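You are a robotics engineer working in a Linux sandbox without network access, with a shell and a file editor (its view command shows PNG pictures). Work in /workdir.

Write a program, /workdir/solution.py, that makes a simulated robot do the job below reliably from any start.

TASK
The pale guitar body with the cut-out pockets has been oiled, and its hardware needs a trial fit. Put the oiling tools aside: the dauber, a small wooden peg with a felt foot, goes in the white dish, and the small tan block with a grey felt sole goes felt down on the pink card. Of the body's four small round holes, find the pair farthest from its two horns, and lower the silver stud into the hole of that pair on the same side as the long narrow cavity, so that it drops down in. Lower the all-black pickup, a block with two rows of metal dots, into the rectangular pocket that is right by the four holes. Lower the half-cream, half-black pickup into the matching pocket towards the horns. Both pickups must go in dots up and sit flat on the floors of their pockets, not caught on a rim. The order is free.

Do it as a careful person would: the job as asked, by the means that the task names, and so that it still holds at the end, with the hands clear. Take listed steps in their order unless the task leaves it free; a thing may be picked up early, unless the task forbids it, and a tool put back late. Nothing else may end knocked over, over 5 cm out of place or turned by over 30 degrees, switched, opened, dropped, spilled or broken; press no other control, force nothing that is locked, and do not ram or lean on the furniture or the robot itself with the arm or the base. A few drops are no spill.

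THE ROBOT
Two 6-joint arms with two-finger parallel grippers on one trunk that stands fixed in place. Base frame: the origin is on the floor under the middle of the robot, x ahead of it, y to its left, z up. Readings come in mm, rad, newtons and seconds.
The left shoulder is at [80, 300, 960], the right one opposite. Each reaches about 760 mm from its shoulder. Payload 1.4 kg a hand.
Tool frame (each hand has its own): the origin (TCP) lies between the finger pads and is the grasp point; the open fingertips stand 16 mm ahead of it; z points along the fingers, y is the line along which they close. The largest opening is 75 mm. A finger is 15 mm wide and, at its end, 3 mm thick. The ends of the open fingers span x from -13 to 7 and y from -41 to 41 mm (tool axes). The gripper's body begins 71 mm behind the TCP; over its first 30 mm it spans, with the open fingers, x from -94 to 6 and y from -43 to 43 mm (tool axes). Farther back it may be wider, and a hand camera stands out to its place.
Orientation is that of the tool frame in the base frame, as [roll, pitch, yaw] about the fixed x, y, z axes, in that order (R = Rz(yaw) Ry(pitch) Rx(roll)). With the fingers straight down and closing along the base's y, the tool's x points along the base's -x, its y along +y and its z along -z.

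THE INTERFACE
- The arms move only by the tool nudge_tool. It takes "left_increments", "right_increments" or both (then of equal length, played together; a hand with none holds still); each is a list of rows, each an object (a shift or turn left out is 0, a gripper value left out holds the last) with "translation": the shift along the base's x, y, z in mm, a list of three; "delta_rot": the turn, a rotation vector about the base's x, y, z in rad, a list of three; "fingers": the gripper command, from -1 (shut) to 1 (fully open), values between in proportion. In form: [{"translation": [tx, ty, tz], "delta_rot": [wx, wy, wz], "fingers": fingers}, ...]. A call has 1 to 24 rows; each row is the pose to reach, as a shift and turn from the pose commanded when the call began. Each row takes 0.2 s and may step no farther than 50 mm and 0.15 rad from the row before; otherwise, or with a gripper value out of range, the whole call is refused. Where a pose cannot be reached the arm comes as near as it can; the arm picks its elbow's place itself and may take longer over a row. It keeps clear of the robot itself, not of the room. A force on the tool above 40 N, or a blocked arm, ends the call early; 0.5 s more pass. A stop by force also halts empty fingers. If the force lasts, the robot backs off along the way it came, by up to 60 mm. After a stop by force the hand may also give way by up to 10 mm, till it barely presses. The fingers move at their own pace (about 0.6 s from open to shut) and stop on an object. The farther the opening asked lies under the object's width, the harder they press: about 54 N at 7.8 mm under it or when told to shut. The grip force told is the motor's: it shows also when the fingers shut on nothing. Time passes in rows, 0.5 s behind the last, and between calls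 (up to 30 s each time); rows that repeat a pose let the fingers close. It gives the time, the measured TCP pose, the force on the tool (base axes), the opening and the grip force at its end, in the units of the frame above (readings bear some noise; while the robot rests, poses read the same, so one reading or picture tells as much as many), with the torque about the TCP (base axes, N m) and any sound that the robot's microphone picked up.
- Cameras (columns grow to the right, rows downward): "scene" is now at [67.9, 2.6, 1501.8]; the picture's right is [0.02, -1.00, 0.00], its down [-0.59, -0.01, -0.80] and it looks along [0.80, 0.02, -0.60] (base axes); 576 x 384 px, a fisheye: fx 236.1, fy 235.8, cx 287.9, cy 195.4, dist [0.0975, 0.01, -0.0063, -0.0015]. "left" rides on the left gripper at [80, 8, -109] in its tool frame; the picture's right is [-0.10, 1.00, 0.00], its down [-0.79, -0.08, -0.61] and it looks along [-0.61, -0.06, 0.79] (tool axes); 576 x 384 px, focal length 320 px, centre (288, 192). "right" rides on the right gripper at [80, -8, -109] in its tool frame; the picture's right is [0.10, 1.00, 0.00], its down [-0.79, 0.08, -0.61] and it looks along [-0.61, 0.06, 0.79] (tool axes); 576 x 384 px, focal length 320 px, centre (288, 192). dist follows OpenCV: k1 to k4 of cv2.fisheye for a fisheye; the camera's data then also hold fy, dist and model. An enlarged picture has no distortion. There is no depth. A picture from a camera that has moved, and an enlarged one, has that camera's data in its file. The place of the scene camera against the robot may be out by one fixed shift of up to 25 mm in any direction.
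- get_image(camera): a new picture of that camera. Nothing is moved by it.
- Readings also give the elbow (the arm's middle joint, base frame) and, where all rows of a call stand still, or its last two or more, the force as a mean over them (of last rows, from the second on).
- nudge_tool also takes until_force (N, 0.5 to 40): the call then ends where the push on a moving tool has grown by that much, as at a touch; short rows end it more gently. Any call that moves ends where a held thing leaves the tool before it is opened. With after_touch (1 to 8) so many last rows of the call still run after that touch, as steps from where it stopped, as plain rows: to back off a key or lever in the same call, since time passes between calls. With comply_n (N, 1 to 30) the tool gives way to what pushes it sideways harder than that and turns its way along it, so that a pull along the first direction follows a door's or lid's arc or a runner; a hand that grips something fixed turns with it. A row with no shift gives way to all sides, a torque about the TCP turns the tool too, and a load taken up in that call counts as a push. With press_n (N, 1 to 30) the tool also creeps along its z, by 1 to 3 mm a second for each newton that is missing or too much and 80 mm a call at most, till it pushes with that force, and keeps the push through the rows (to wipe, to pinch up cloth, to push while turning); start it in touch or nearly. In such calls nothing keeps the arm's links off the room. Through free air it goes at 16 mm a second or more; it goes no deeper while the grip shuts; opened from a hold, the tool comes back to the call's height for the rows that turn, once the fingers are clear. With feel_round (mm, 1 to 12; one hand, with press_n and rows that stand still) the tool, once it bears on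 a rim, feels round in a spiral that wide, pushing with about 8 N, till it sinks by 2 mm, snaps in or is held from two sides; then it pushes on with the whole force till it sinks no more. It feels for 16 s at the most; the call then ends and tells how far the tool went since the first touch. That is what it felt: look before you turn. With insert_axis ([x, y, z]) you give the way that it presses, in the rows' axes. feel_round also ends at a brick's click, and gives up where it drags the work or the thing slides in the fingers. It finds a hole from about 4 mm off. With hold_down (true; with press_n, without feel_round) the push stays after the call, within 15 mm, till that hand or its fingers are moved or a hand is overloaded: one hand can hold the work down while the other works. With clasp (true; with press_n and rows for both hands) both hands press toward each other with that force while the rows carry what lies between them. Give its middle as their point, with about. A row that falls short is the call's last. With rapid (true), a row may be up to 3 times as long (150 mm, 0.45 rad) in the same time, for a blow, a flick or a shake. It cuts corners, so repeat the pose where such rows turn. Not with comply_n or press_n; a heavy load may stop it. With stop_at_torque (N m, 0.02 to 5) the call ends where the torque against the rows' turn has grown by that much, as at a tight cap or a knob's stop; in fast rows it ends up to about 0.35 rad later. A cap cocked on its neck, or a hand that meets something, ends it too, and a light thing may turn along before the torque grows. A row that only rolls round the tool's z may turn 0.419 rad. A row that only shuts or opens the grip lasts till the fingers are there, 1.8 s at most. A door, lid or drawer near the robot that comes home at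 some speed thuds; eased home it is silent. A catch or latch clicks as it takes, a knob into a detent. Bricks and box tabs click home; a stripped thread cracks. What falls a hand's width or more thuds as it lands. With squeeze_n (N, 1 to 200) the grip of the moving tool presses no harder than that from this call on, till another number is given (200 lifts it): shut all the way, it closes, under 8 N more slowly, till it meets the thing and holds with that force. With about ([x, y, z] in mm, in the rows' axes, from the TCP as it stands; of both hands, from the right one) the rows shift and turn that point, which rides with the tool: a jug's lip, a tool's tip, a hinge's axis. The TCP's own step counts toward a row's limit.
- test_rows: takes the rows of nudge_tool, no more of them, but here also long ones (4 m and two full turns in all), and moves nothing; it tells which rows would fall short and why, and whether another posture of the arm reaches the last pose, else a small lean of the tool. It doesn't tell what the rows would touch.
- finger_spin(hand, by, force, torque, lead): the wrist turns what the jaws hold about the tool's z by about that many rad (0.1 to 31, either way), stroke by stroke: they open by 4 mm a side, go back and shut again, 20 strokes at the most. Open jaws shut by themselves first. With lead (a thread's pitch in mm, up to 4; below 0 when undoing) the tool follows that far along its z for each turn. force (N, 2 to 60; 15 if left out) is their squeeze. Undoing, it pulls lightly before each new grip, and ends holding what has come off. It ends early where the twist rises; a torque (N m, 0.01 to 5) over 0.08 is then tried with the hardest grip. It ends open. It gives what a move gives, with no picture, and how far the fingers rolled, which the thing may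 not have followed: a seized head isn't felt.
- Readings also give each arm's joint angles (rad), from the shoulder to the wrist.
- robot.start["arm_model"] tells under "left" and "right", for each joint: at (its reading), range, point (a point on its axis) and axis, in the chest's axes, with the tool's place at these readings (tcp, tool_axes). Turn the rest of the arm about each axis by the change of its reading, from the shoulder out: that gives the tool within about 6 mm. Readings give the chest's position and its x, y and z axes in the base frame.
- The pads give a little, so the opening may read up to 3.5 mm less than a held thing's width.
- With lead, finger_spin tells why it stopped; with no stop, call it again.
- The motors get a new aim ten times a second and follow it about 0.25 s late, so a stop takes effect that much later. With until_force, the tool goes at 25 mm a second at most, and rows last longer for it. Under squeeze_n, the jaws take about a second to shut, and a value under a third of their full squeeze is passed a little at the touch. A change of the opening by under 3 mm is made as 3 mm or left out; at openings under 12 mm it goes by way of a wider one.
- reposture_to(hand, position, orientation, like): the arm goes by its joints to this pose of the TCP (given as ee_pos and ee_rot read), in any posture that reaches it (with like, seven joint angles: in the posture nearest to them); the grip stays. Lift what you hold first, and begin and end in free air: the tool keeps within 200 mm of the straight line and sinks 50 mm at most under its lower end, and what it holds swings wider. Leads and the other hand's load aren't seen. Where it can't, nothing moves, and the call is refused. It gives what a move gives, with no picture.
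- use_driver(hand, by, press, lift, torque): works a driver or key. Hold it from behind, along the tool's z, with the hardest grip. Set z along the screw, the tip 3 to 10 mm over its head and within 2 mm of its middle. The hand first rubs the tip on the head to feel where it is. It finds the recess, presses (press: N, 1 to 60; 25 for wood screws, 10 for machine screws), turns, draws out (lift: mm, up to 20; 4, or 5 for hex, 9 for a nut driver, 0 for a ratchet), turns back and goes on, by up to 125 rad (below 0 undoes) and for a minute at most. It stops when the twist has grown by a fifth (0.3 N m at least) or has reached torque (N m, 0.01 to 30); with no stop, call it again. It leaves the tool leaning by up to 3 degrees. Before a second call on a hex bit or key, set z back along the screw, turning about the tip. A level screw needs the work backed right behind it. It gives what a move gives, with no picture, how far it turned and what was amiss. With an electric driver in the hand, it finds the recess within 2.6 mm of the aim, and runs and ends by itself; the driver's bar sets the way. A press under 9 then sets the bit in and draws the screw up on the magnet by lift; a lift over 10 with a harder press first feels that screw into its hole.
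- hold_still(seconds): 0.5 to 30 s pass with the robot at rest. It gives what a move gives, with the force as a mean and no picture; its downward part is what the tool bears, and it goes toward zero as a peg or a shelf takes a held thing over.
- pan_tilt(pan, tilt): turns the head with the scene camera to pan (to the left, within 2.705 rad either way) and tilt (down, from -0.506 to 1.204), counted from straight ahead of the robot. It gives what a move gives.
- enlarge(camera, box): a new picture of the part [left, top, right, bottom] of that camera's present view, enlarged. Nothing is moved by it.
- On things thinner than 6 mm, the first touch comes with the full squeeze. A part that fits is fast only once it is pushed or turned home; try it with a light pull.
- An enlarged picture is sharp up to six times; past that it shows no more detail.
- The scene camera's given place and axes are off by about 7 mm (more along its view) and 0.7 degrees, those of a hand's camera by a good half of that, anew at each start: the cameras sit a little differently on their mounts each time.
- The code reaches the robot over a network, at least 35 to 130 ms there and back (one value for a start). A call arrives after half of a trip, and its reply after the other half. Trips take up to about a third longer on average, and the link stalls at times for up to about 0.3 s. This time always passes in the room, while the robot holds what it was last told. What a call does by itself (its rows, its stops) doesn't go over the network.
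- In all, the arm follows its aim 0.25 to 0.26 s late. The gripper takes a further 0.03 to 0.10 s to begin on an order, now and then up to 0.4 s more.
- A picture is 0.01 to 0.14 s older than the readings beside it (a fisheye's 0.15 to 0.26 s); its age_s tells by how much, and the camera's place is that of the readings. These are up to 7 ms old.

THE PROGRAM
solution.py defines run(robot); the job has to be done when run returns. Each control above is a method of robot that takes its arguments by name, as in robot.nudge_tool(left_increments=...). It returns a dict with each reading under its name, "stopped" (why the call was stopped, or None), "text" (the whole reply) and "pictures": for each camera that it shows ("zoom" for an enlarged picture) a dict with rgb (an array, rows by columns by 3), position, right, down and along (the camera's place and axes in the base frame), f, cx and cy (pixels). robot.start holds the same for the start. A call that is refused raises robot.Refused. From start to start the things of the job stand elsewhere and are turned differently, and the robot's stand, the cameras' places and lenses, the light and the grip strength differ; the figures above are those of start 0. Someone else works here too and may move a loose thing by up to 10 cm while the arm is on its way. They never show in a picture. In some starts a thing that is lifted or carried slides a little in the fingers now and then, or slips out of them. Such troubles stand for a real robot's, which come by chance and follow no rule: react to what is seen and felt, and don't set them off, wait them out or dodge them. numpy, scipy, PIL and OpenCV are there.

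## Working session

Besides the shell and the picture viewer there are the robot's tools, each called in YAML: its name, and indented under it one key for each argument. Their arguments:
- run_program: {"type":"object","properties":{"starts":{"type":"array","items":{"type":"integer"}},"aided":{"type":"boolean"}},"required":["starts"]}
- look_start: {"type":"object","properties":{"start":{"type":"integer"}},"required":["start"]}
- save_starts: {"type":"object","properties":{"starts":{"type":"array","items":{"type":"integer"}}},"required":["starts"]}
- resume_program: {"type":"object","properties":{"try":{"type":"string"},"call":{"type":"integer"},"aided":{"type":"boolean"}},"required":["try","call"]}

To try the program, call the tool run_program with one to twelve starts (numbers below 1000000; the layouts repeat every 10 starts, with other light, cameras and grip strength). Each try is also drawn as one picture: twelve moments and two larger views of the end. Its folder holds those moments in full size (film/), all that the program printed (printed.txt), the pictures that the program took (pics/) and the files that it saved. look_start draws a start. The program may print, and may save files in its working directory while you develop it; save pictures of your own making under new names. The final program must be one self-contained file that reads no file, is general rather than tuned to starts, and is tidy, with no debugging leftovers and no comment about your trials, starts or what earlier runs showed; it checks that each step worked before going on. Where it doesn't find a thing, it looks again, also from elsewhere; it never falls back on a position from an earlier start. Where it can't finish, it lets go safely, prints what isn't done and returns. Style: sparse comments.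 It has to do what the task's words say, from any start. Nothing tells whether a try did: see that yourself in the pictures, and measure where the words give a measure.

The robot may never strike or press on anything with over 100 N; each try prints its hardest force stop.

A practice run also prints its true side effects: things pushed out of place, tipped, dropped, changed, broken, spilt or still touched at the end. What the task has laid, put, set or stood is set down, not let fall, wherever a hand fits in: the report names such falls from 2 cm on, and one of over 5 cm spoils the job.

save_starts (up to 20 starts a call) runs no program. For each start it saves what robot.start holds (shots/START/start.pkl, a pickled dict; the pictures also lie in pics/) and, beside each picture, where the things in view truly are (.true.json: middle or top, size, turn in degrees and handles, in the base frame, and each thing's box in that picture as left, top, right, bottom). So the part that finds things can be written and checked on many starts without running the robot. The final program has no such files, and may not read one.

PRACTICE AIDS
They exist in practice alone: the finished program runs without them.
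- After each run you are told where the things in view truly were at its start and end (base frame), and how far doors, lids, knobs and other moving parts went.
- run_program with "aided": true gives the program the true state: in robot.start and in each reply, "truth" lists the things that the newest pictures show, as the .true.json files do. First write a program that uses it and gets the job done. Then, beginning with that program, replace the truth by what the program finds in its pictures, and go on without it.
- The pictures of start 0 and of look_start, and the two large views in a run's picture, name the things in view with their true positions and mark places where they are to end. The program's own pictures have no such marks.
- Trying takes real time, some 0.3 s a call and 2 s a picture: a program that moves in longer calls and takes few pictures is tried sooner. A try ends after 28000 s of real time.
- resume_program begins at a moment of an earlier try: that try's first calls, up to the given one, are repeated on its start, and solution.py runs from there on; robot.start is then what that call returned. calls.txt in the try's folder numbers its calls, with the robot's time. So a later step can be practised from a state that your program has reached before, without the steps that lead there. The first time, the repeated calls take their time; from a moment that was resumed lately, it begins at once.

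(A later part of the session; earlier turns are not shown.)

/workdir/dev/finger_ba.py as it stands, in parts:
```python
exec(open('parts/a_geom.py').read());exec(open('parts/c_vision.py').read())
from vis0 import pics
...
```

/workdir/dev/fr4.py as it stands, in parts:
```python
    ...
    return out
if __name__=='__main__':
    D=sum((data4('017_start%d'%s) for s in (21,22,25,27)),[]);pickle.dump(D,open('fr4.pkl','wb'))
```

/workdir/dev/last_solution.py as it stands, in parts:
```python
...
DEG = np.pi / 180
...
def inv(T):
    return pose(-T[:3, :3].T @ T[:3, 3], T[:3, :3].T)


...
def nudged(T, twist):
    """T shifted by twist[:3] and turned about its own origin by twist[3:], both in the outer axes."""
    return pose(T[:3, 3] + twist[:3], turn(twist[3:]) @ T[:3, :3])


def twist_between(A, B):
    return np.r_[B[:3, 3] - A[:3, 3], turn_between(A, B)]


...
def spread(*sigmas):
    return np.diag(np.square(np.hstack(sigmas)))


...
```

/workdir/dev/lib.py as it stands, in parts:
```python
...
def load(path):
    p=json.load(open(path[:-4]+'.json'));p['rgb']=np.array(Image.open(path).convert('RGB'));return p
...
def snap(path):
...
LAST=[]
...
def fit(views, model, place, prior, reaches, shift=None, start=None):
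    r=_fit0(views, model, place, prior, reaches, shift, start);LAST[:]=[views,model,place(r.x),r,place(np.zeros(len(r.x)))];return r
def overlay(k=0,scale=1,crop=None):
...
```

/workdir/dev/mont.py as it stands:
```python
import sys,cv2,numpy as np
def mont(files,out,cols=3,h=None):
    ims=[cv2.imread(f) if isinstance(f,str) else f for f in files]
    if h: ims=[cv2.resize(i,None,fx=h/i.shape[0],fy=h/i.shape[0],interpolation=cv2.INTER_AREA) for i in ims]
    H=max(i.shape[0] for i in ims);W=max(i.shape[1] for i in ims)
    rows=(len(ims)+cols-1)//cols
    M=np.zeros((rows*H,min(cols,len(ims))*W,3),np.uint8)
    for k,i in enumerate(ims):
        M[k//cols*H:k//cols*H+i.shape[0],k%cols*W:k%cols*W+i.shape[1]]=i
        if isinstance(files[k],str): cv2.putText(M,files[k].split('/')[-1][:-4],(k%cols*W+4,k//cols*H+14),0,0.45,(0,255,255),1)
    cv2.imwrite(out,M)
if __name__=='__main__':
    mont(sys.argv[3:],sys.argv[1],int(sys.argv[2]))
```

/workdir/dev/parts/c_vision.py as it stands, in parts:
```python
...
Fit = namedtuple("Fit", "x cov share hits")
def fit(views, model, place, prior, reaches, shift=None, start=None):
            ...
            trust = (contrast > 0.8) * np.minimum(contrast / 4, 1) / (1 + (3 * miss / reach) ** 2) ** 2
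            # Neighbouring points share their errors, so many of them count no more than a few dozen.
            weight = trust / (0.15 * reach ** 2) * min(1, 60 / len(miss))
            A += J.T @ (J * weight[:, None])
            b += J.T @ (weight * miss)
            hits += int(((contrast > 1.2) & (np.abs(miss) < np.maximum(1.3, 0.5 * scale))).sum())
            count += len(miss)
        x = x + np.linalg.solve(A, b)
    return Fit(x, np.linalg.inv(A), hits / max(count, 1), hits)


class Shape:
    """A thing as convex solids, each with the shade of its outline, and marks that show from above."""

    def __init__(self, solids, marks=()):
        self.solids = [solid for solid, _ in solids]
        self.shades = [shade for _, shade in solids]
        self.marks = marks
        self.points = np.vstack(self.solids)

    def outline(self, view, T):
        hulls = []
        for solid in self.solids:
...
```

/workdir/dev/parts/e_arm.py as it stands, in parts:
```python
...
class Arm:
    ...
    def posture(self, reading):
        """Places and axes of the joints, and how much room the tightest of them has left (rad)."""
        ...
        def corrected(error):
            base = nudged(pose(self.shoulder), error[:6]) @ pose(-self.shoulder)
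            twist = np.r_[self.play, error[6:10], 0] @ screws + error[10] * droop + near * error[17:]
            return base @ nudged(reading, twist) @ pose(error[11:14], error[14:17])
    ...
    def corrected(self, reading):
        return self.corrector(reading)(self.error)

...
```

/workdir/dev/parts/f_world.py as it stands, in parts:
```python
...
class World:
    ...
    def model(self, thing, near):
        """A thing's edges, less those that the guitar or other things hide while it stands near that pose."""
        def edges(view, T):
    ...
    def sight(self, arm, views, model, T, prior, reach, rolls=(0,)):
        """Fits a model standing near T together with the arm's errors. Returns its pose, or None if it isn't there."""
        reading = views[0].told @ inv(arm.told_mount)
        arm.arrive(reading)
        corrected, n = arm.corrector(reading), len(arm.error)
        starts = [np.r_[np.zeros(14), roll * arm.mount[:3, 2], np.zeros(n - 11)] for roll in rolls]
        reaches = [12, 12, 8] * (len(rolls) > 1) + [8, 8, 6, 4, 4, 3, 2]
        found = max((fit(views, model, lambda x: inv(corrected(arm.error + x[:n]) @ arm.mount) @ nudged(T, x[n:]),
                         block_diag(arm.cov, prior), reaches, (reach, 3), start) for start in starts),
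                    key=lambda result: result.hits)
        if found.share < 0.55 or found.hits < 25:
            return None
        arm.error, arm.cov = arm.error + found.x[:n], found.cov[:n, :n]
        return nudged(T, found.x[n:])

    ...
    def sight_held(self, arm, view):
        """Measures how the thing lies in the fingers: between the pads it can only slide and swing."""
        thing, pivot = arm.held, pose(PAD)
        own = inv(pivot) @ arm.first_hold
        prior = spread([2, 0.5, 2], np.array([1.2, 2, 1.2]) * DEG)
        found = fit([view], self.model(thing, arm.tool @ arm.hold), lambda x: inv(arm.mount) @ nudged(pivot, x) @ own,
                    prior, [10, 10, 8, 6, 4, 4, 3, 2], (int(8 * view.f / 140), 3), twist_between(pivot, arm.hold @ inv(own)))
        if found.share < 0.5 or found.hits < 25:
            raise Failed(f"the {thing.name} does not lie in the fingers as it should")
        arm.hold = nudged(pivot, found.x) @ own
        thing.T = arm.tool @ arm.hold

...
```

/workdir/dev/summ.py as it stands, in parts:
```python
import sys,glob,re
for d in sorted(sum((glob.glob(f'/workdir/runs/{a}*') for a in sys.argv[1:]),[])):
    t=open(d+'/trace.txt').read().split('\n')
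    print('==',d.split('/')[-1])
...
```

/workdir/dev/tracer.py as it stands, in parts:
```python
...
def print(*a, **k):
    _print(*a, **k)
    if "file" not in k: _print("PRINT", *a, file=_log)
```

View /workdir/m.png

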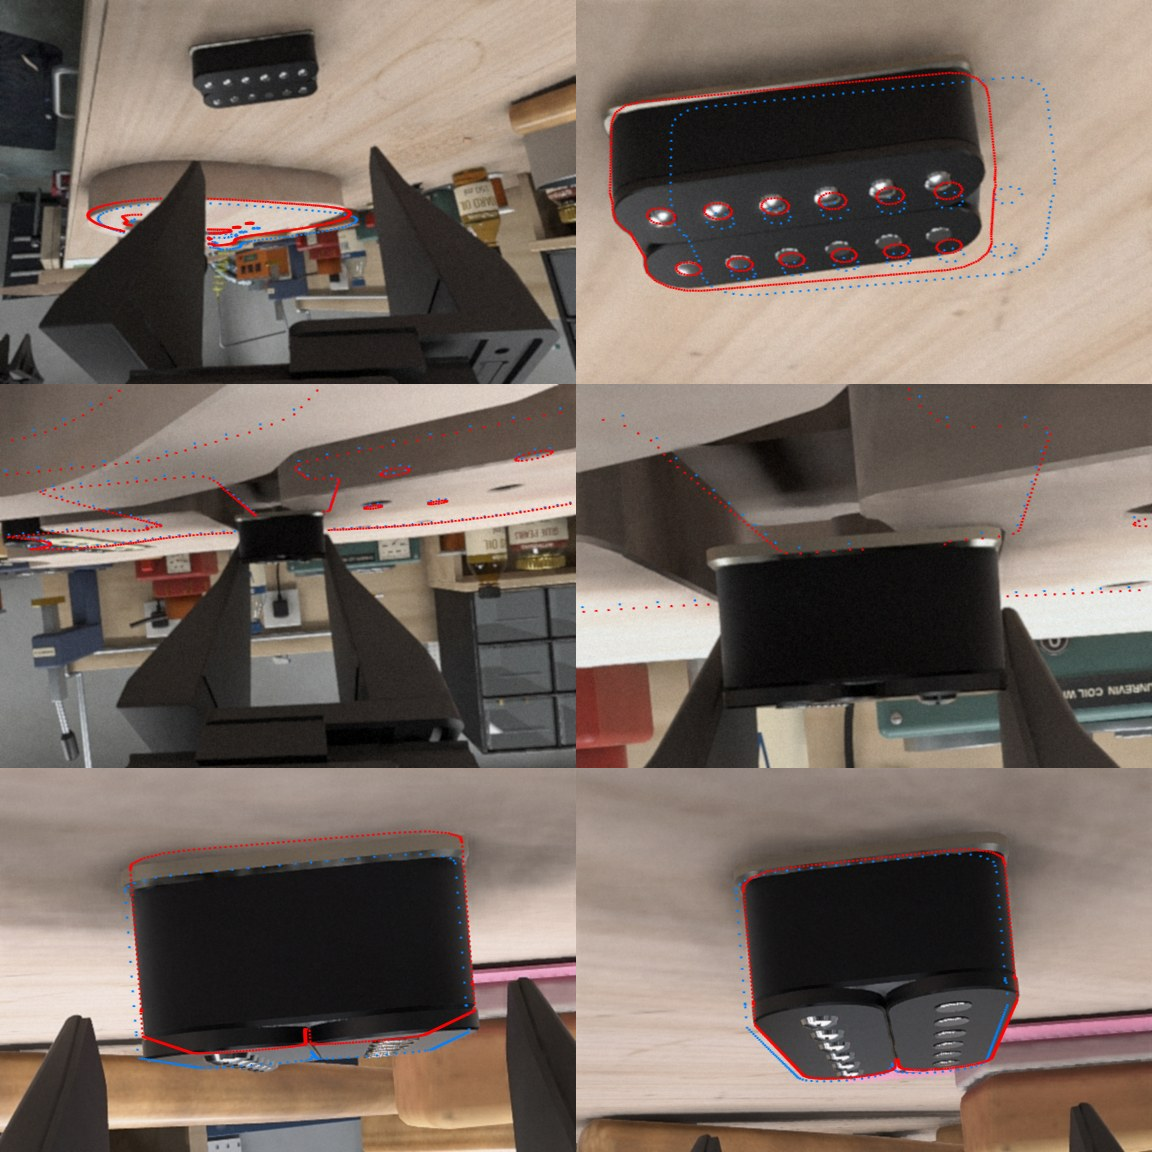

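```bash
cd /workdir/dev; nproc; python3 - <<'EOF'
p='parts/c_vision.py';s=open(p).read()
s=s.replace('''    return Fit(x, np.linalg.inv(A), hits / max(count, 1), hits)

''','''    return Fit(x, np.linalg.inv(A), hits / max(count, 1), hits)


def best_fit(views, model, place, prior, shift, start=None):
    """Tries nearer and wider searches, with and without sliding first, till one finds most of the edges."""
    near = [8, 8, 6, 4, 4, 3, 2]
    fits = []
    for reaches, slide in itertools.product((near, [24, 24, 20, 16, 12, 12] + near), (shift, None)):
        fits.append(fit(views, model, place, prior, reaches, slide, start))
        if fits[-1].share > 0.8:
            break
    return max(fits, key=lambda found: found.hits)

''')
open(p,'w').write(s)
p='parts/f_world.py';s=open(p).read()
s=s.replace('''        reaches = [12, 12, 8] * (len(rolls) > 1) + [8, 8, 6, 4, 4, 3, 2]
        found = max((fit(views, model, lambda x: inv(corrected(arm.error + x[:n]) @ arm.mount) @ nudged(T, x[n:]),
                         block_diag(arm.cov, prior), reaches, (reach, 3), start) for start in starts),
''','''        found = max((best_fit(views, model, lambda x: inv(corrected(arm.error + x[:n]) @ arm.mount) @ nudged(T, x[n:]),
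                              block_diag(arm.cov, prior), (reach, 3), start) for start in starts),
''')
s=s.replace('''        found = fit([view], self.model(thing, arm.tool @ arm.hold), lambda x: inv(arm.mount) @ nudged(pivot, x) @ own,
                    prior, [10, 10, 8, 6, 4, 4, 3, 2], (int(8 * view.f / 140), 3), twist_between(pivot, arm.hold @ inv(own)))
''','''        found = best_fit([view], self.model(thing, arm.tool @ arm.hold), lambda x: inv(arm.mount) @ nudged(pivot, x) @ own,
                         prior, (int(8 * view.f / 140), 3), twist_between(pivot, arm.hold @ inv(own)))
''')
open(p,'w').write(s)
EOF
cat > reg.py <<'EOF'
from lib import *
import re,multiprocessing as mp
cv2.setNumThreads(1)
import lib
def one(job):
    path,old=job
    name,w,a,k=snap(path)
    res=[]
    f0=lib.fit
    def f(*aa,**kk):
        r=f0(*aa,**kk);res.append(r);return r
    lib.fit=f
    try: getattr(w,name)(*a,**k)
    except Failed: pass
    finally: lib.fit=f0
    b=max(res,key=lambda r:r.hits)
    return path,name,old,b.share,b.hits,len(res),[round(r.share,2) for r in res]
if __name__=='__main__':
    lim=float(sys.argv[1]);jobs=[]
    for d in sorted(sum((glob.glob(f'/workdir/runs/{a}*') for a in sys.argv[2:]),[])):
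        for l in open(d+'/trace.txt'):
            m=re.match(r'\s+(guitar|thing|held).*?#(\d+) share ([\d.]+) hits (\d+)',l)
            if m and float(m[3])<lim and int(m[4])>0: jobs.append((f'{d}/snap_{int(m[2]):03d}.pkl',(float(m[3]),int(m[4]))))
    with mp.Pool() as P:
        for r in P.imap(one,jobs): print(r[0][14:-4].replace('snap_',''),r[1][6:],r[2],'-> %.2f %d'%r[3:5],r[6][:8])
EOF
time OMP_NUM_THREADS=1 python3 reg.py 0.72 037
```

```text
2
037_start30/084 thing (0.39, 182) -> 0.39 183 [0.39, 0.39, 0.39, 0.39]
037_start30/085 held (0.59, 183) -> 0.72 196 [0.58, 0.69, 0.55, 0.72]
037_start30/087 held (0.5, 156) -> 0.49 155 [0.49, 0.49, 0.45, 0.44]
037_start30/099 thing (0.24, 118) -> 0.42 207 [0.24, 0.42, 0.42, 0.42]
037_start30/100 held (0.57, 186) -> 0.68 190 [0.5, 0.61, 0.49, 0.68]
037_start30/102 held (0.61, 171) -> 0.73 196 [0.6, 0.47, 0.73, 0.4]
037_start30/104 held (0.65, 185) -> 0.72 196 [0.66, 0.66, 0.72, 0.71]
037_start30/106 held (0.65, 189) -> 0.74 201 [0.65, 0.65, 0.73, 0.74]
037_start30/108 held (0.68, 191) -> 0.72 195 [0.68, 0.68, 0.72, 0.72]
037_start32/071 thing (0.58, 313) -> 0.69 378 [0.58, 0.69, 0.52, 0.68]
037_start32/073 guitar (0.63, 362) -> 0.84 488 [0.63, 0.37, 0.8, 0.84]
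037_start33/073 held (0.65, 226) -> 0.94 309 [0.66, 0.7, 0.65, 0.94]
037_start34/070 thing (0.64, 312) -> 0.76 408 [0.64, 0.76, 0.74, 0.76]
037_start34/072 guitar (0.66, 418) -> 0.79 511 [0.66, 0.64, 0.78, 0.79]
037_start34/074 guitar (0.64, 359) -> 0.70 398 [0.64, 0.64, 0.7, 0.7]
037_start34/076 guitar (0.71, 363) -> 0.72 365 [0.71, 0.71, 0.72, 0.72]
037_start35/032 thing (0.71, 152) -> 0.72 154 [0.71, 0.38, 0.72, 0.72]
037_start35/073 guitar (0.3, 129) -> 0.30 129 [0.3, 0.27, 0.15, 0.27]
037_start35/074 thing (0.43, 305) -> 0.71 498 [0.43, 0.14, 0.71, 0.32]
037_start35/083 guitar (0.28, 124) -> 0.28 124 [0.28, 0.26, 0.16, 0.27]
037_start35/084 thing (0.41, 293) -> 0.74 511 [0.41, 0.14, 0.74, 0.32]
037_start35/093 guitar (0.22, 102) -> 0.28 127 [0.22, 0.28, 0.16, 0.28]
037_start35/094 thing (0.42, 303) -> 0.68 479 [0.42, 0.13, 0.68, 0.29]
037_start35/110 guitar (0.1, 56) -> 0.10 57 [0.1, 0.08, 0.08, 0.1]
037_start35/122 thing (0.71, 343) -> 0.71 343 [0.71, 0.56, 0.64, 0.71]
037_start35/126 guitar (0.11, 57) -> 0.11 57 [0.11, 0.09, 0.1, 0.09]
037_start35/141 held (0.57, 171) -> 0.90 312 [0.58, 0.77, 0.9]
037_start35/142 guitar (0.11, 56) -> 0.14 69 [0.11, 0.12, 0.14, 0.12]
037_start35/154 thing (0.69, 339) -> 0.73 351 [0.69, 0.73, 0.72, 0.72]
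037_start35/158 guitar (0.11, 63) -> 0.11 63 [0.11, 0.07, 0.09, 0.09]
037_start35/170 thing (0.44, 216) -> 0.67 337 [0.44, 0.59, 0.67, 0.67]
037_start35/174 guitar (0.69, 360) -> 0.77 402 [0.69, 0.56, 0.71, 0.77]
037_start35/176 guitar (0.69, 350) -> 0.70 357 [0.69, 0.51, 0.7, 0.7]
037_start35/178 guitar (0.65, 323) -> 0.79 391 [0.65, 0.63, 0.79, 0.79]
037_start35/180 guitar (0.66, 322) -> 0.82 406 [0.66, 0.66, 0.82]
real	0m9.467s
user	0m16.979s
sys	0m0.615s
```

```bash
cd /workdir/dev; cat > show.py <<'EOF'
from lib import *
import lib
ims=[]
for spec in sys.argv[1:]:
    run,n=spec.split('/')
    name,w,a,k=snap(f'/workdir/runs/{run}/snap_{int(n):03d}.pkl')
    best=[]
    f0=lib.fit
    def f(*aa,**kk):
        r=f0(*aa,**kk)
        if not best or r.hits>best[3].hits: best[:]=LAST
        return r
    lib.fit=f
    try: getattr(w,name)(*a,**k)
    except Failed: pass
    lib.fit=f0;LAST[:]=best
    im=overlay()[::-1,::-1].copy();cv2.putText(im,spec+' %.2f'%best[3].share,(5,18),0,.55,(0,255,255),2);ims.append(im)
mont(ims,'/workdir/m.png',2)
EOF
python3 show.py 037_start30/84 037_start30/87 037_start30/100 037_start35/73 037_start35/74 037_start35/108; sed -n '/choose black/,$p' ../runs/037_start30/trace.txt | sed -n '30,58p' | cut -c1-190
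```

```text
put ok
    send l 4 t 225.4 miss [ 0.6 -0.8  2.5] gap 75.0 F [1.0, 0.9, -1.5] room 0.40 [-169.9  -45.6   61.9] head -30.7 tilt 42.2 roll -0.7  
    send l 24 t 230.8 miss [1.7 3.1 4.3] gap 75.0 F [5.9, 0.4, 3.3] room 0.81 [-110.7  405.   121.5] head 13.8 tilt 39.3 roll -0.5  
    send l 19 t 235.3 miss [-1.1 -1.   1.4] gap 75.0 F [1.7, -0.1, -2.0] room 0.91 [-311.8  619.2  165. ] head 48.8 tilt 36.4 roll -1.7  
survey #73 share 1.00 hits 1350 moved(cam) [0. 0. 0.] [ 0. -0. -0.] [639.8 -56.  942. ] 
inspect dauber #74 share 0.82 hits 84 moved(cam) [ 0.2 -0.3  0.3] [-0.  0. -0.] [  50.  -300.3  -38.5] yaw -19.1 lean 0.0
inspect felt block #75 share 0.99 hits 166 moved(cam) [-0. -0.  0.] [ 0. -0. -0.] [-119.5  503.2  -40. ] yaw 71.9 lean 0.0
inspect cream and black pickup #76 share 0.92 hits 239 moved(cam) [ 0. -0.  0.] [0. 0. 0.] [ -3.5 -96.6 -16.6] yaw -0.4 lean 0.6
inspect black pickup #77 share 0.98 hits 324 moved(cam) [ 0.6  0.3 -0.3] [-0.   0.1  0.1] [-145.9  -59.1  -42. ] yaw 59.3 lean 0.0
inspect stud #78 share 0.87 hits 66 moved(cam) [ 0.  0. -0.] [-0.  0. -0.] [ -21.4 -193.1  -42. ] yaw -0.6 lean 0.0
inspect white dish #79 share 0.88 hits 168 moved(cam) [-0.1 -0.3  0.3] [-0. -0.  0.] [  47.  -299.6  -42.1] yaw -0.6 lean 0.0
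inspect pink card #80 share 1.00 hits 241 moved(cam) [-0. -0.  0.] [-0. -0. -0.] [-120.4  502.2  -42. ] yaw 70.9 lean 0.0
choose black pickup ('right', '0.4 0.3', '[-149.1  -64.5  -19.2] head 59.3 tilt 50.0 roll 0.0', '[-11.7   1.2  16.9] head 0.5 tilt 50.0 roll -0.0', False)
    send r 24 t 244.5 miss [-0.9  1.7  1.3] gap 51.5 F [-1.1, -0.7, 2.1] room 0.77 [-158.5 -106.9   42.5] head 54.6 tilt 49.1 roll -0.1  
    send r 1 t 245.3 miss [ 0.7  0.  -0.8] gap 51.5 F [1.0, -0.8, 0.9] room 0.75 [-161.5  -86.5   36.3] head 59.0 tilt 49.5 roll -0.3  
  guitar True #81 share 0.93 hits 590 moved(cam) [2.6 1.4 1.1] [-0.3  0.1  0.2] tool [-159.7  -88.2   35.6] head 58.9 tilt 49.3 roll -0.5
  thing black pickup #82 share 0.96 hits 613 moved(cam) [ 0.4  0.9 -0.4] [0.2 0.3 0. ] [-145.7  -58.8  -42. ] yaw 59.7 lean 0.0 True 
    send r 4 t 247.5 miss [-0.7  0.6  1.7] gap 51.5 F [0.6, -0.3, 3.1] room 0.75 [-155.7  -75.4   11. ] head 59.7 tilt 50.0 roll -0.1  
    send r 4 t 248.9 miss [ 1.3 -1.1 -0.4] gap 51.5 F [0.6, -0.2, 1.5] room 0.75 [-153.   -74.6    4.1] head 59.7 tilt 50.1 roll -0.1  
  thing black pickup #83 share 0.85 hits 482 moved(cam) [0.  0.1 0.2] [ 0.2 -0.1  0. ] [-145.5  -58.5  -42. ] yaw 59.6 lean 0.0 True 
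    send r 4 t 250.6 miss [-1.1  0.5 -0.2] gap 51.5 F [0.1, -0.1, 1.8] room 0.77 [-150.8  -65.   -15.3] head 59.6 tilt 50.0 roll -0.1  
  thing black pickup #84 share 0.39 hits 182 moved(cam) [-0.1  0.2 -0. ] [0.1 0.2 0. ] [-145.5  -58.5  -42. ] yaw 59.6 lean 0.0 False 
    send r 4 t 252.3 miss [-1.5  0.1 -2.4] gap 51.5 F [-4.3, -1.5, -0.7] room 0.77 [-150.6  -64.1  -20.8] head 59.6 tilt 49.5 roll 0.4  
    send r 4 t 253.8 miss [ 2.6 -0.5  1.1] gap 51.5 F [-0.5, -0.4, -1.8] room 0.77 [-147.1  -63.3  -18.3] head 59.3 tilt 50.3 roll -0.2  
    send r 4 t 255.2 miss [ 0.5 -0.3  0.3] gap 51.5 F [1.3, 0.7, 0.0] room 0.76 [-148.2  -63.3  -18.6] head 59.7 tilt 50.3 roll -0.2  
    send r 2 t 256.4 miss [-0.1 -0.2 -0.2] gap 33.3 F [2.3, 1.2, 0.3] room 0.76 [-148.3  -63.5  -18.8] head 59.8 tilt 50.3 roll -0.1  
take ok
    send r 4 t 258.0 miss [-5.1 -0.5 -7.5] gap 33.3 F [-0.4, 0.0, -5.8] room 0.77 [-153.   -64.8   29.6] head 59.5 tilt 48.9 roll 1.0  
    send r 4 t 259.4 miss [ 2.6 -1.5  2.6] gap 33.3 F [5.9, 1.2, -1.1] room 0.76 [-147.   -64.4   38.3] head 59.8 tilt 50.2 roll -0.2  
```

View /workdir/m.png

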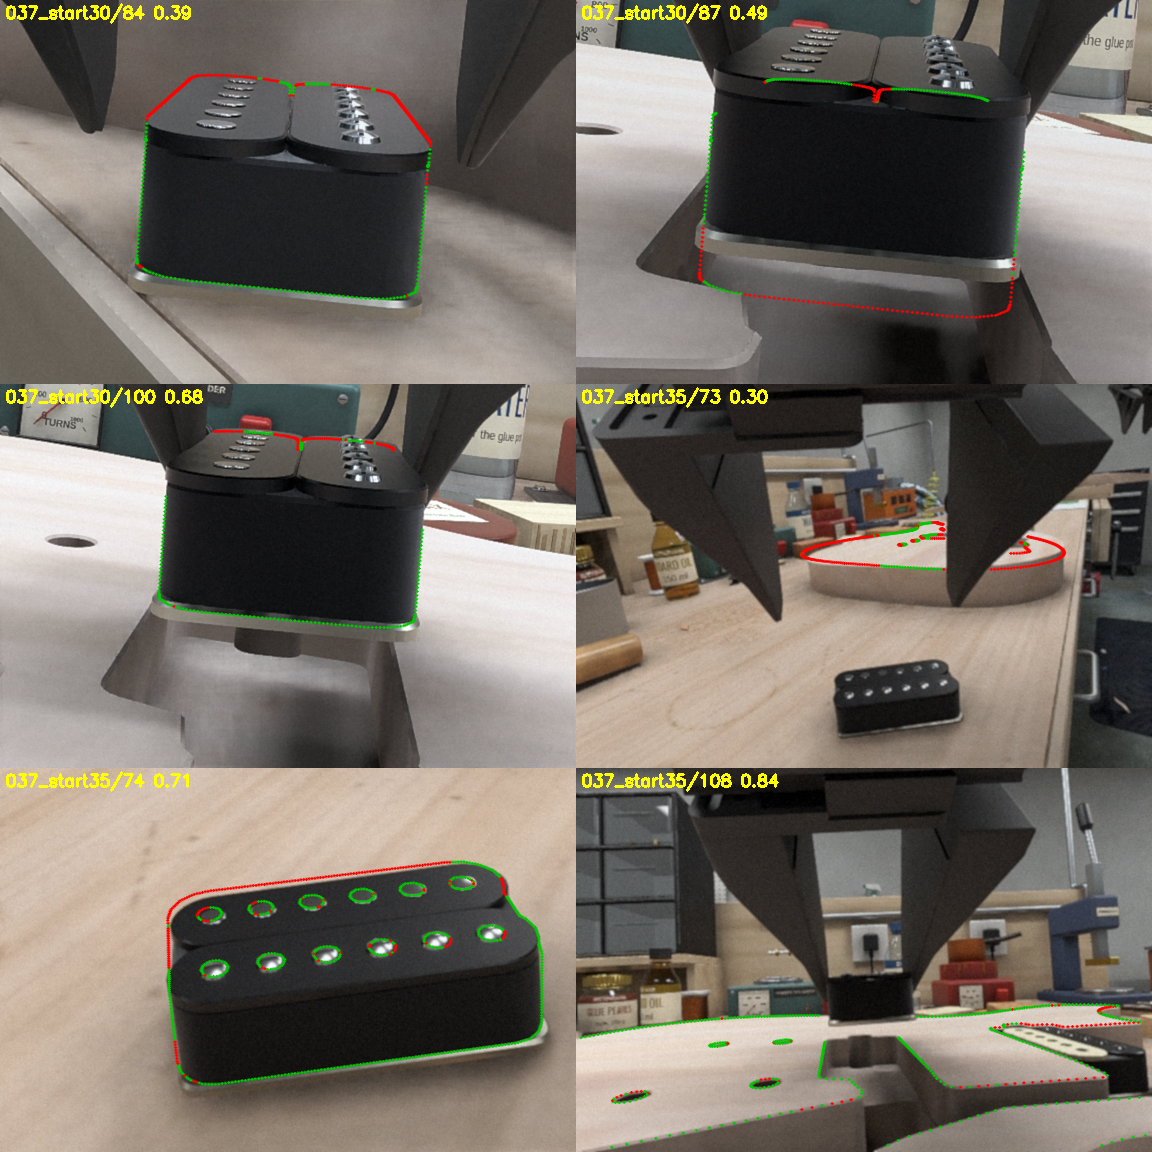

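```bash
cd /workdir/dev; cat > t11.py <<'EOF'
from lib import *
ims=[]
for n in (108,110,124,126,172,174,176):
    name,w,a,k=snap(f'/workdir/runs/037_start35/snap_{n:03d}.pkl')
    if name!='sight_guitar': print(n,name);continue
    arm,views=a[:2]
    reading=views[0].told@inv(arm.told_mount);T=arm.corrected(reading)
    best=None
    for dz in range(-16,9,4):
      for dp in (-2,0,2):
        x0=np.r_[0,0,dz,0,dp*DEG,0]
        r=fit(views,w.guitar_model,lambda x:inv(nudged(T,x)@arm.mount)@w.guitar,spread([10]*3,[3*DEG]*3),[12,12,8,8,6,4,4,3,2],None,x0)
        if best is None or r.hits>best[0].hits: best=r,list(LAST)
    r=best[0];LAST[:]=best[1]
    print(n,'%.2f'%r.share,r.x[:3],r.x[3:]/DEG,np.array(arm.state['left_joint angles']),'room %.2f'%arm.posture(reading)[1],reading[:3,3])
    if n in(110,126): ims.append(overlay()[::-1,::-1].copy())
mont(ims,'/workdir/m.png',2)
import pickle
print([(j['range']) for j in pickle.load(open('../shots/0/start.pkl','rb'))['arm_model']['left']['joints']] if 0 else pickle.load(open('../shots/0/start.pkl','rb'))['arm_model']['left'])
EOF
python3 t11.py
```

```text
108 0.79 [4.17 0.1  1.81] [-1.   -0.2  -0.56] [0.76 0.94 0.   0.7  0.82 2.21 0.46] room 0.21 [544.6  -48.59 969.77]
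110 0.55 [ -0.08   0.35 -11.9 ] [0.9  0.76 0.24] [0.77 1.01 0.   0.59 0.86 2.23 0.46] room 0.11 [549.02 -50.77 961.49]
124 0.88 [ 0.99 -0.27 -0.99] [-0.36 -0.05 -0.07] [0.76 0.93 0.   0.72 0.79 2.22 0.46] room 0.23 [545.53 -48.62 967.04]
126 0.58 [-2.27  0.38 -9.16] [0.95 1.   0.32] [0.77 0.95 0.   0.72 0.76 2.23 0.45] room 0.24 [550.41 -51.04 960.4 ]
172 0.80 [-1.13  1.7  -6.43] [0.53 0.61 0.09] [0.77 0.9  0.   0.76 0.76 2.22 0.46] room 0.27 [544.99 -49.69 973.03]
174 0.69 [-5.68  0.55 -0.37] [0.22 0.52 0.16] [0.76 0.93 0.   0.74 0.73 2.23 0.46] room 0.26 [552.76 -50.66 962.43]
176 0.79 [-2.4   0.79 -1.33] [0.14 0.13 0.01] [0.76 0.95 0.   0.71 0.75 2.23 0.45] room 0.23 [554.45 -50.26 962.38]
{'at': [-0.00349, 0.46461, 0.0, 1.62508, 1.04929, 1.56469, -0.00436], 'range': [[-2.58309, 3.01942], [-1.53589, 2.05949], [0.0, 0.0], [0.03491, 3.05433], [-1.53589, 1.53589], [0.03491, 3.10669], [-2.05949, 2.05949]], 'point': [[60.0, 300.0, -40.9], [80.0, 300.0, 0.0], [80.0, 300.0, 0.0], [198.3, 300.5, 236.0], [440.8, 301.3, 166.6], [480.5, 301.5, 92.7], [441.1, 301.1, 57.3]], 'axis': [[0.0, 0.0, -1.0], [-0.0035, 1.0, 0.0], [0.0, 0.0, 0.0], [-0.0035, 1.0, 0.0], [-0.0035, 1.0, 0.0], [1.0, 0.0035, 0.0024], [-0.0024, 0.0062, 1.0]], 'slides': [False, False, False, False, False, False, False], 'tcp': [397.4, 300.3, -73.8], 'tool_axes': [[-1.0, 0.0008, -0.0024], [0.0008, 1.0, -0.0062], [0.0024, -0.0062, -1.0]]}
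```

View /workdir/m.png

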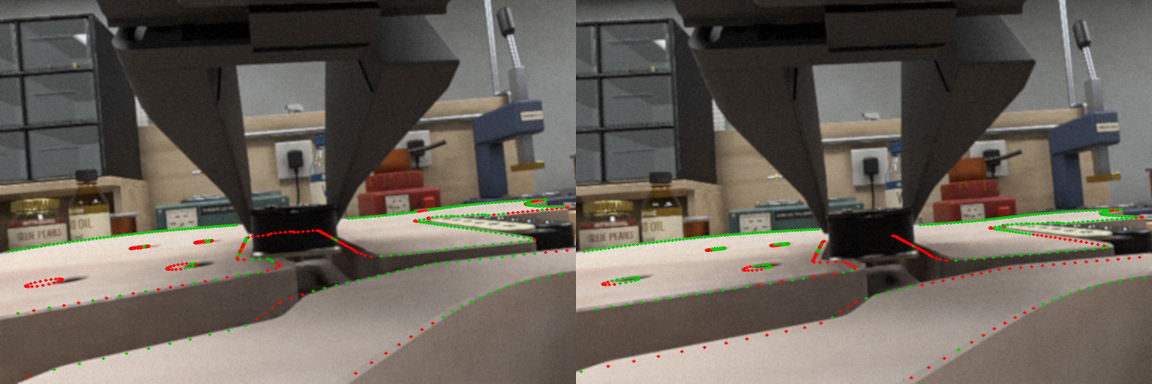

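```bash
cd /workdir/dev; cat > t12.py <<'EOF'
from lib import *
for n in (108,110,124,126,140,142,172,174,176):
    name,w,a,k=snap(f'/workdir/runs/037_start35/snap_{n:03d}.pkl')
    if name!='sight_guitar': continue
    arm,views=a[:2]
    print(n,arm.reading[:3,3],[ (v.told[:3,3]-(arm.reading@arm.told_mount)[:3,3]) for v in views],np.round(arm.state['left_joint angles'],3),arm.state['left_elbow'],arm.state['left_contact_force'],arm.state['left_moment'], arm.error[6:11]/DEG,arm.error[17:20])
EOF
python3 t12.py; grep -n "" ../runs/037_start35/calls.txt | sed -n '215,232p' | cut -c1-200
```

```text
108 [544.  -48.  966.8] [array([ 0.57, -0.59,  2.12]), array([ 1.37, -1.29,  3.52])] [0.76 0.94 0.   0.7  0.82 2.21 0.46] [228.0, 139.0, 1115.9] [-0.8, 2.1, -0.3] [0.02, 0.15, 0.04] [-0.33 -0.66 -2.1   1.48  0.01] [0.09 0.53 0.95]
110 [549.1 -50.8 961.3] [array([-0.09,  0.08,  0.05]), array([-0.09,  0.08,  0.05])] [0.77 1.01 0.   0.59 0.86 2.23 0.46] [235.0, 131.0, 1101.0] [4.0, -4.1, 1.6] [-0.05, 0.15, -0.03] [-0.45 -0.72 -2.23  1.39 -0.1 ] [ 1.6  -0.58 -0.07]
124 [544.7 -47.7 963.8] [array([ 0.8 , -0.75,  2.31]), array([ 2.1 , -1.75,  4.91])] [0.76 0.93 0.   0.72 0.79 2.22 0.46] [227.2, 140.0, 1117.8] [-6.9, 6.3, -3.1] [-0.03, 0.04, 0.04] [-0.46 -0.7  -2.34  1.48 -0.1 ] [0.28 0.68 0.97]
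126 [550.3 -51.1 959.6] [array([0.11, 0.17, 0.72]), array([0.11, 0.17, 0.72])] [0.77 0.95 0.   0.72 0.76 2.23 0.45] [229.0, 136.9, 1113.8] [-2.0, 1.9, 0.3] [0.01, 0.09, -0.02] [-0.46 -0.72 -2.4   1.5  -0.11] [ 0.64 -0.11 -0.62]
140 [543.7 -46.9 965.8] [array([ 1.18, -0.99,  2.49]), array([ 2.48, -1.19,  4.39])] [0.76 0.93 0.   0.72 0.8  2.21 0.46] [227.1, 140.0, 1119.1] [-2.3, 3.8, -0.8] [0.02, 0.07, -0.03] [-0.46 -0.71 -2.46  1.57 -0.1 ] [0.28 0.72 0.97]
142 [553.5 -48.7 962.1] [array([ 0.19, -0.46,  1.21]), array([-0.11, -0.06,  0.41])] [0.76 1.01 0.   0.58 0.86 2.22 0.47] [237.2, 133.0, 1101.0] [1.2, -1.5, 1.8] [0.07, 0.11, -0.08] [-0.44 -0.7  -2.49  1.65 -0.07] [ 0.2   0.43 -2.39]
172 [543.9 -48.8 969.4] [array([ 1.07, -0.81,  2.61]), array([ 1.27, -1.21,  3.41])] [0.77 0.9  0.   0.76 0.76 2.22 0.46] [224.0, 141.7, 1123.1] [-6.0, 7.2, -3.0] [-0.01, -0.03, -0.01] [-0.43 -0.67 -2.62  1.75 -0.06] [-0.36  0.04  0.43]
174 [552.7 -50.6 963.3] [array([ 0.07,  0.17, -0.65]), array([ 0.07,  0.07, -0.55])] [0.76 0.93 0.   0.74 0.73 2.23 0.46] [227.9, 140.0, 1117.0] [-9.8, 10.1, -3.5] [-0.08, 0.07, 0.03] [-0.42 -0.64 -2.6   1.84 -0.01] [-0.72  1.54 -5.06]
176 [554.6 -50.1 961.7] [array([-0.14, -0.11,  0.68]), array([-0.14, -0.11,  0.68])] [0.76 0.95 0.   0.71 0.75 2.23 0.45] [231.1, 138.0, 1113.1] [-4.3, 5.6, -2.1] [0.01, -0.02, 0.02] [-0.41 -0.64 -2.64  1.83  0.01] [-0.7   2.58 -5.74]
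215:215 243.0 s enlarge
216:216 243.2 s enlarge
217:217 243.3 s enlarge
218:218 243.5 s enlarge
219:219 243.7 s enlarge
220:220 243.8 s enlarge
221:221 249.0 s nudge_tool
222:222 249.2 s get_image
223:223 249.3 s enlarge
224:224 251.2 s nudge_tool
225:225 252.6 s nudge_tool
226:226 252.7 s enlarge
227:227 254.3 s nudge_tool
228:228 254.4 s enlarge
229:229 256.1 s nudge_tool
230:230 257.5 s nudge_tool
231:231 258.9 s nudge_tool
232:232 260.3 s nudge_tool
```

```bash
cd /workdir/dev; cat > t12.py <<'EOF'
from lib import *
ims=[]
for n in (108,110,172,174):
    name,w,a,k=snap(f'/workdir/runs/037_start35/snap_{n:03d}.pkl')
    arm,views=a[:2]
    im=views[0].rgb[::-1,::-1,::-1].copy();cv2.putText(im,str(n),(5,18),0,.6,(0,255,255),2);ims.append(im)
    print(n,Rotation.from_matrix(views[0].told[:3,:3]).as_euler('xyz')/DEG,views[0].told[:3,3])
mont(ims,'/workdir/m.png',2)
EOF
python3 t12.py
```

```text
108 [ 90.97 -11.49  86.36] [409.1 -42.4 975.2]
110 [ 91.25 -13.04  86.62] [413.5 -45.5 967.5]
172 [ 89.68 -10.59  86.63] [409.4 -43.5 975.5]
174 [ 89.04 -11.06  87.26] [417.1 -45.7 963.4]
```

View /workdir/m.png

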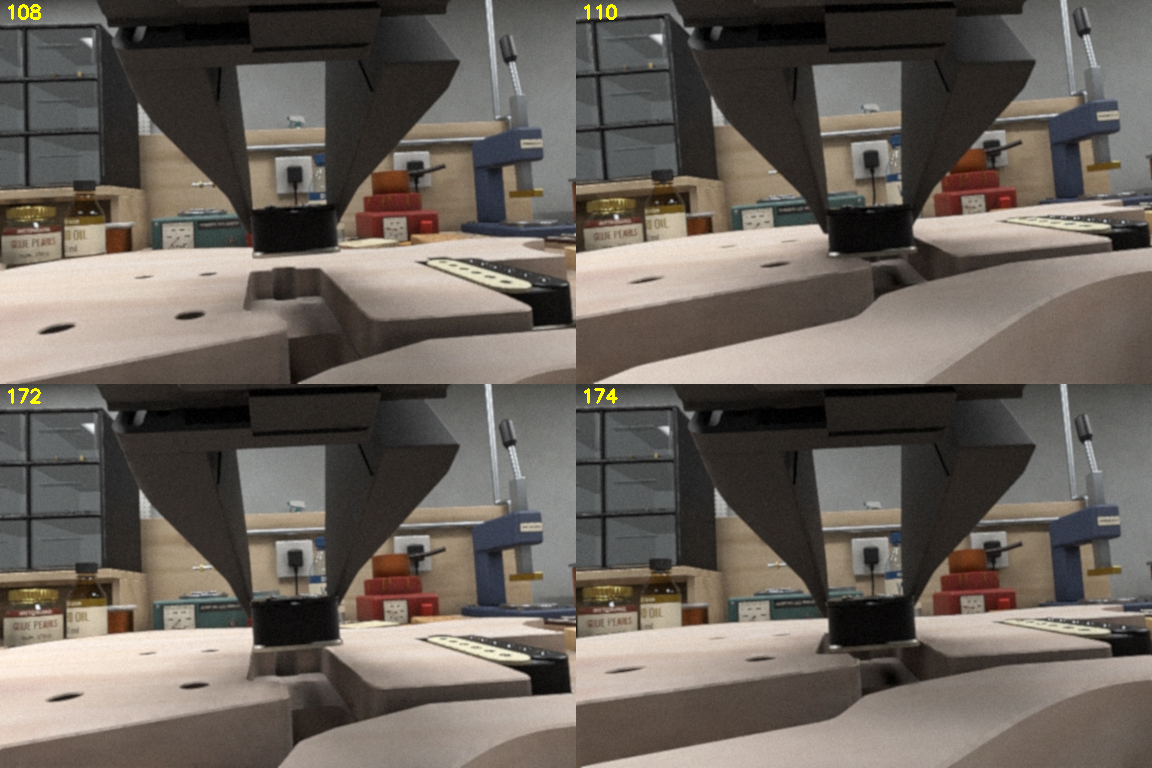

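```bash
cd /workdir/dev; cat > t12.py <<'EOF'
from lib import *
for d in sorted(glob.glob('/workdir/runs/03[4-7]*')+glob.glob('/workdir/runs/022*')):
    seen=set()
    for f in sorted(glob.glob(d+'/snap_*.pkl'))[::-1]:
        x=pickle.load(open(f,'rb'));a=x['args'][0]
        if a[0]=='arm' and a[1] not in seen:
            seen.add(a[1]);e=a[2]['error'];s=np.sqrt(np.diag(a[2]['cov']))
            print(d[14:],a[1][0],e[3:6]/DEG,e[6:11]/DEG,'sd',s[6:11]/DEG,e[11:14],e[14:17]/DEG)
        if len(seen)==2: break
EOF
python3 t12.py
```

```text
022_start21 r [-0.1  -0.37 -0.68] [ 0.06  0.62  1.45 -1.66  0.17] sd [0.29 0.33 0.52 0.57 0.08] [ 4.58  3.47 -1.55] [-0.72  1.11  3.94]
022_start21 l [ 0.09 -0.09 -0.48] [-0.34 -0.55 -2.07 -1.37  0.05] sd [0.31 0.41 0.42 0.34 0.14] [ 2.12  2.09 -0.39] [-0.13 -0.34  0.51]
022_start23 r [-0.15 -0.6   0.84] [ 0.06 -0.63 -1.1   0.83  0.15] sd [0.29 0.32 0.48 0.54 0.07] [-1.25  0.33  1.61] [ 1.06 -0.23  1.6 ]
022_start23 l [ 0.25 -0.17  0.32] [0.18 0.49 2.1  0.07 0.12] sd [0.32 0.41 0.5  0.54 0.11] [ 3.2  -0.39 -0.44] [-0.38  0.68 -1.88]
034_start20 l [0.02 0.   0.06] [ 0.02 -0.02 -0.13  0.03  0.05] sd [0.35 0.44 0.71 0.76 0.15] [-0.65 -0.35  0.06] [-0.21 -0.04 -1.28]
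034_start20 r [-0.22 -0.21  0.05] [ 0.07  0.25 -0.46 -0.18 -0.  ] sd [0.33 0.39 0.65 0.72 0.11] [-1.54 -0.55 -1.27] [ 0.03 -0.44 -2.32]
034_start23 l [0.06 0.09 0.7 ] [ 0.19  0.28  0.66 -0.09  0.13] sd [0.35 0.43 0.7  0.76 0.16] [2.43 1.09 0.45] [-0.14  2.25 -1.33]
034_start23 r [-0.12 -0.18  0.71] [ 0.02 -0.23 -0.8   0.13  0.04] sd [0.34 0.41 0.67 0.75 0.12] [-3.77  0.74  1.33] [ 1.79 -1.12  1.32]
034_start26 r [-0.02 -0.11 -0.01] [0.13 0.52 0.82 0.23 0.05] sd [0.34 0.42 0.67 0.74 0.13] [ 3.52 -1.09 -0.96] [ 1.39  1.82 -0.41]
034_start28 l [-0.    0.13  0.04] [ 0.25  0.34  0.74 -0.28  0.15] sd [0.35 0.44 0.73 0.75 0.17] [2.11 0.33 0.85] [-1.42  3.25 -3.04]
034_start28 r [-0.1  -0.1   0.24] [ 0.07  0.09  0.26 -0.23  0.13] sd [0.34 0.42 0.68 0.74 0.13] [ 1.24 -0.04 -0.56] [-0.94  0.63 -1.87]
035_start20 r [-0.22 -0.15  0.2 ] [ 0.05  0.96 -1.04 -0.02 -0.14] sd [0.33 0.27 0.61 0.71 0.1 ] [-3.86 -0.28  1.26] [-0.05 -0.56 -2.23]
035_start23 r [-0.08 -0.12  0.62] [ 0.03 -0.25 -0.79 -0.02  0.06] sd [0.34 0.44 0.67 0.73 0.13] [-3.71  0.42  0.93] [ 1.95 -1.35  1.21]
036_start20 r [-0.21 -0.21 -0.08] [-0.18  0.4   0.11  0.01 -0.14] sd [0.33 0.38 0.61 0.69 0.12] [ 0.15 -0.03 -0.22] [-0.2  -0.81 -2.38]
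036_start21 r [-0.1  -0.1  -0.86] [-0.14  0.57  1.56 -0.63 -0.07] sd [0.33 0.4  0.64 0.71 0.12] [ 6.04  3.55 -0.38] [-1.65  1.13  3.72]
037_start30 l [ 0.14 -0.17 -0.07] [-0.04  0.05  0.13 -0.01  0.1 ] sd [0.33 0.4  0.44 0.33 0.13] [ 0.02 -0.75  0.  ] [ 0.09 -0.26 -1.56]
037_start30 r [-0.12 -0.13 -0.08] [-0.02 -0.06 -0.81 -0.28  0.14] sd [0.3  0.36 0.38 0.33 0.08] [-0.72 -2.18 -1.31] [-0.1   0.07 -2.77]
037_start31 l [ 0.17 -0.27 -0.05] [-0.16 -0.45 -1.87 -0.94  0.1 ] sd [0.33 0.41 0.49 0.44 0.15] [-1.5  -0.14  0.98] [-0.49 -0.72  0.12]
037_start31 r [ 0.03 -0.09 -0.19] [ 0.19  0.51  2.01 -2.46  0.2 ] sd [0.3  0.38 0.41 0.36 0.1 ] [ 0.45  0.86 -0.52] [-0.07  0.41  3.31]
037_start32 l [ 0.31 -0.14  0.63] [ 0.41  0.69  2.39 -0.64  0.18] sd [0.32 0.41 0.49 0.44 0.1 ] [ 0.99 -2.58 -0.32] [0.4  1.11 2.13]
037_start32 r [-0.04 -0.18 -0.  ] [ 0.04  0.29  0.22 -0.31  0.09] sd [0.32 0.38 0.55 0.59 0.11] [ 0.82 -2.15  0.27] [ 0.24  0.27 -5.34]
037_start33 l [ 0.22 -0.23 -0.46] [0.23 0.41 2.15 0.08 0.16] sd [0.32 0.39 0.46 0.49 0.11] [ 1.14 -1.55 -0.25] [-0.12  0.72 -1.53]
037_start33 r [-0.12 -0.23 -0.19] [-0.05 -0.5  -1.29  0.88  0.19] sd [0.32 0.37 0.53 0.56 0.08] [-1.85 -0.09  0.43] [ 1.33 -0.6   1.69]
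037_start34 l [ 0.18 -0.19 -0.58] [-0.27 -0.73 -2.35 -1.18  0.04] sd [0.32 0.4  0.44 0.45 0.12] [ 0.29 -0.91  0.37] [-0.5  -0.82 -1.93]
037_start34 r [-0.06 -0.15  0.34] [0.1  0.29 1.19 0.71 0.16] sd [0.32 0.38 0.53 0.57 0.09] [ 1.92 -0.08 -0.09] [1.38 1.02 1.73]
037_start35 l [-0.12 -0.13 -0.08] [-0.41 -0.73 -3.02  2.13  0.03] sd [0.29 0.38 0.42 0.39 0.08] [ 0.37 -2.68  4.03] [ 0.79 -0.4  -4.26]
037_start35 r [-0.15 -0.25 -0.21] [ 0.19  0.4   0.77 -0.64  0.18] sd [0.32 0.39 0.57 0.61 0.1 ] [ 0.09  2.1  -0.05] [-0.07  0.88  5.48]
```

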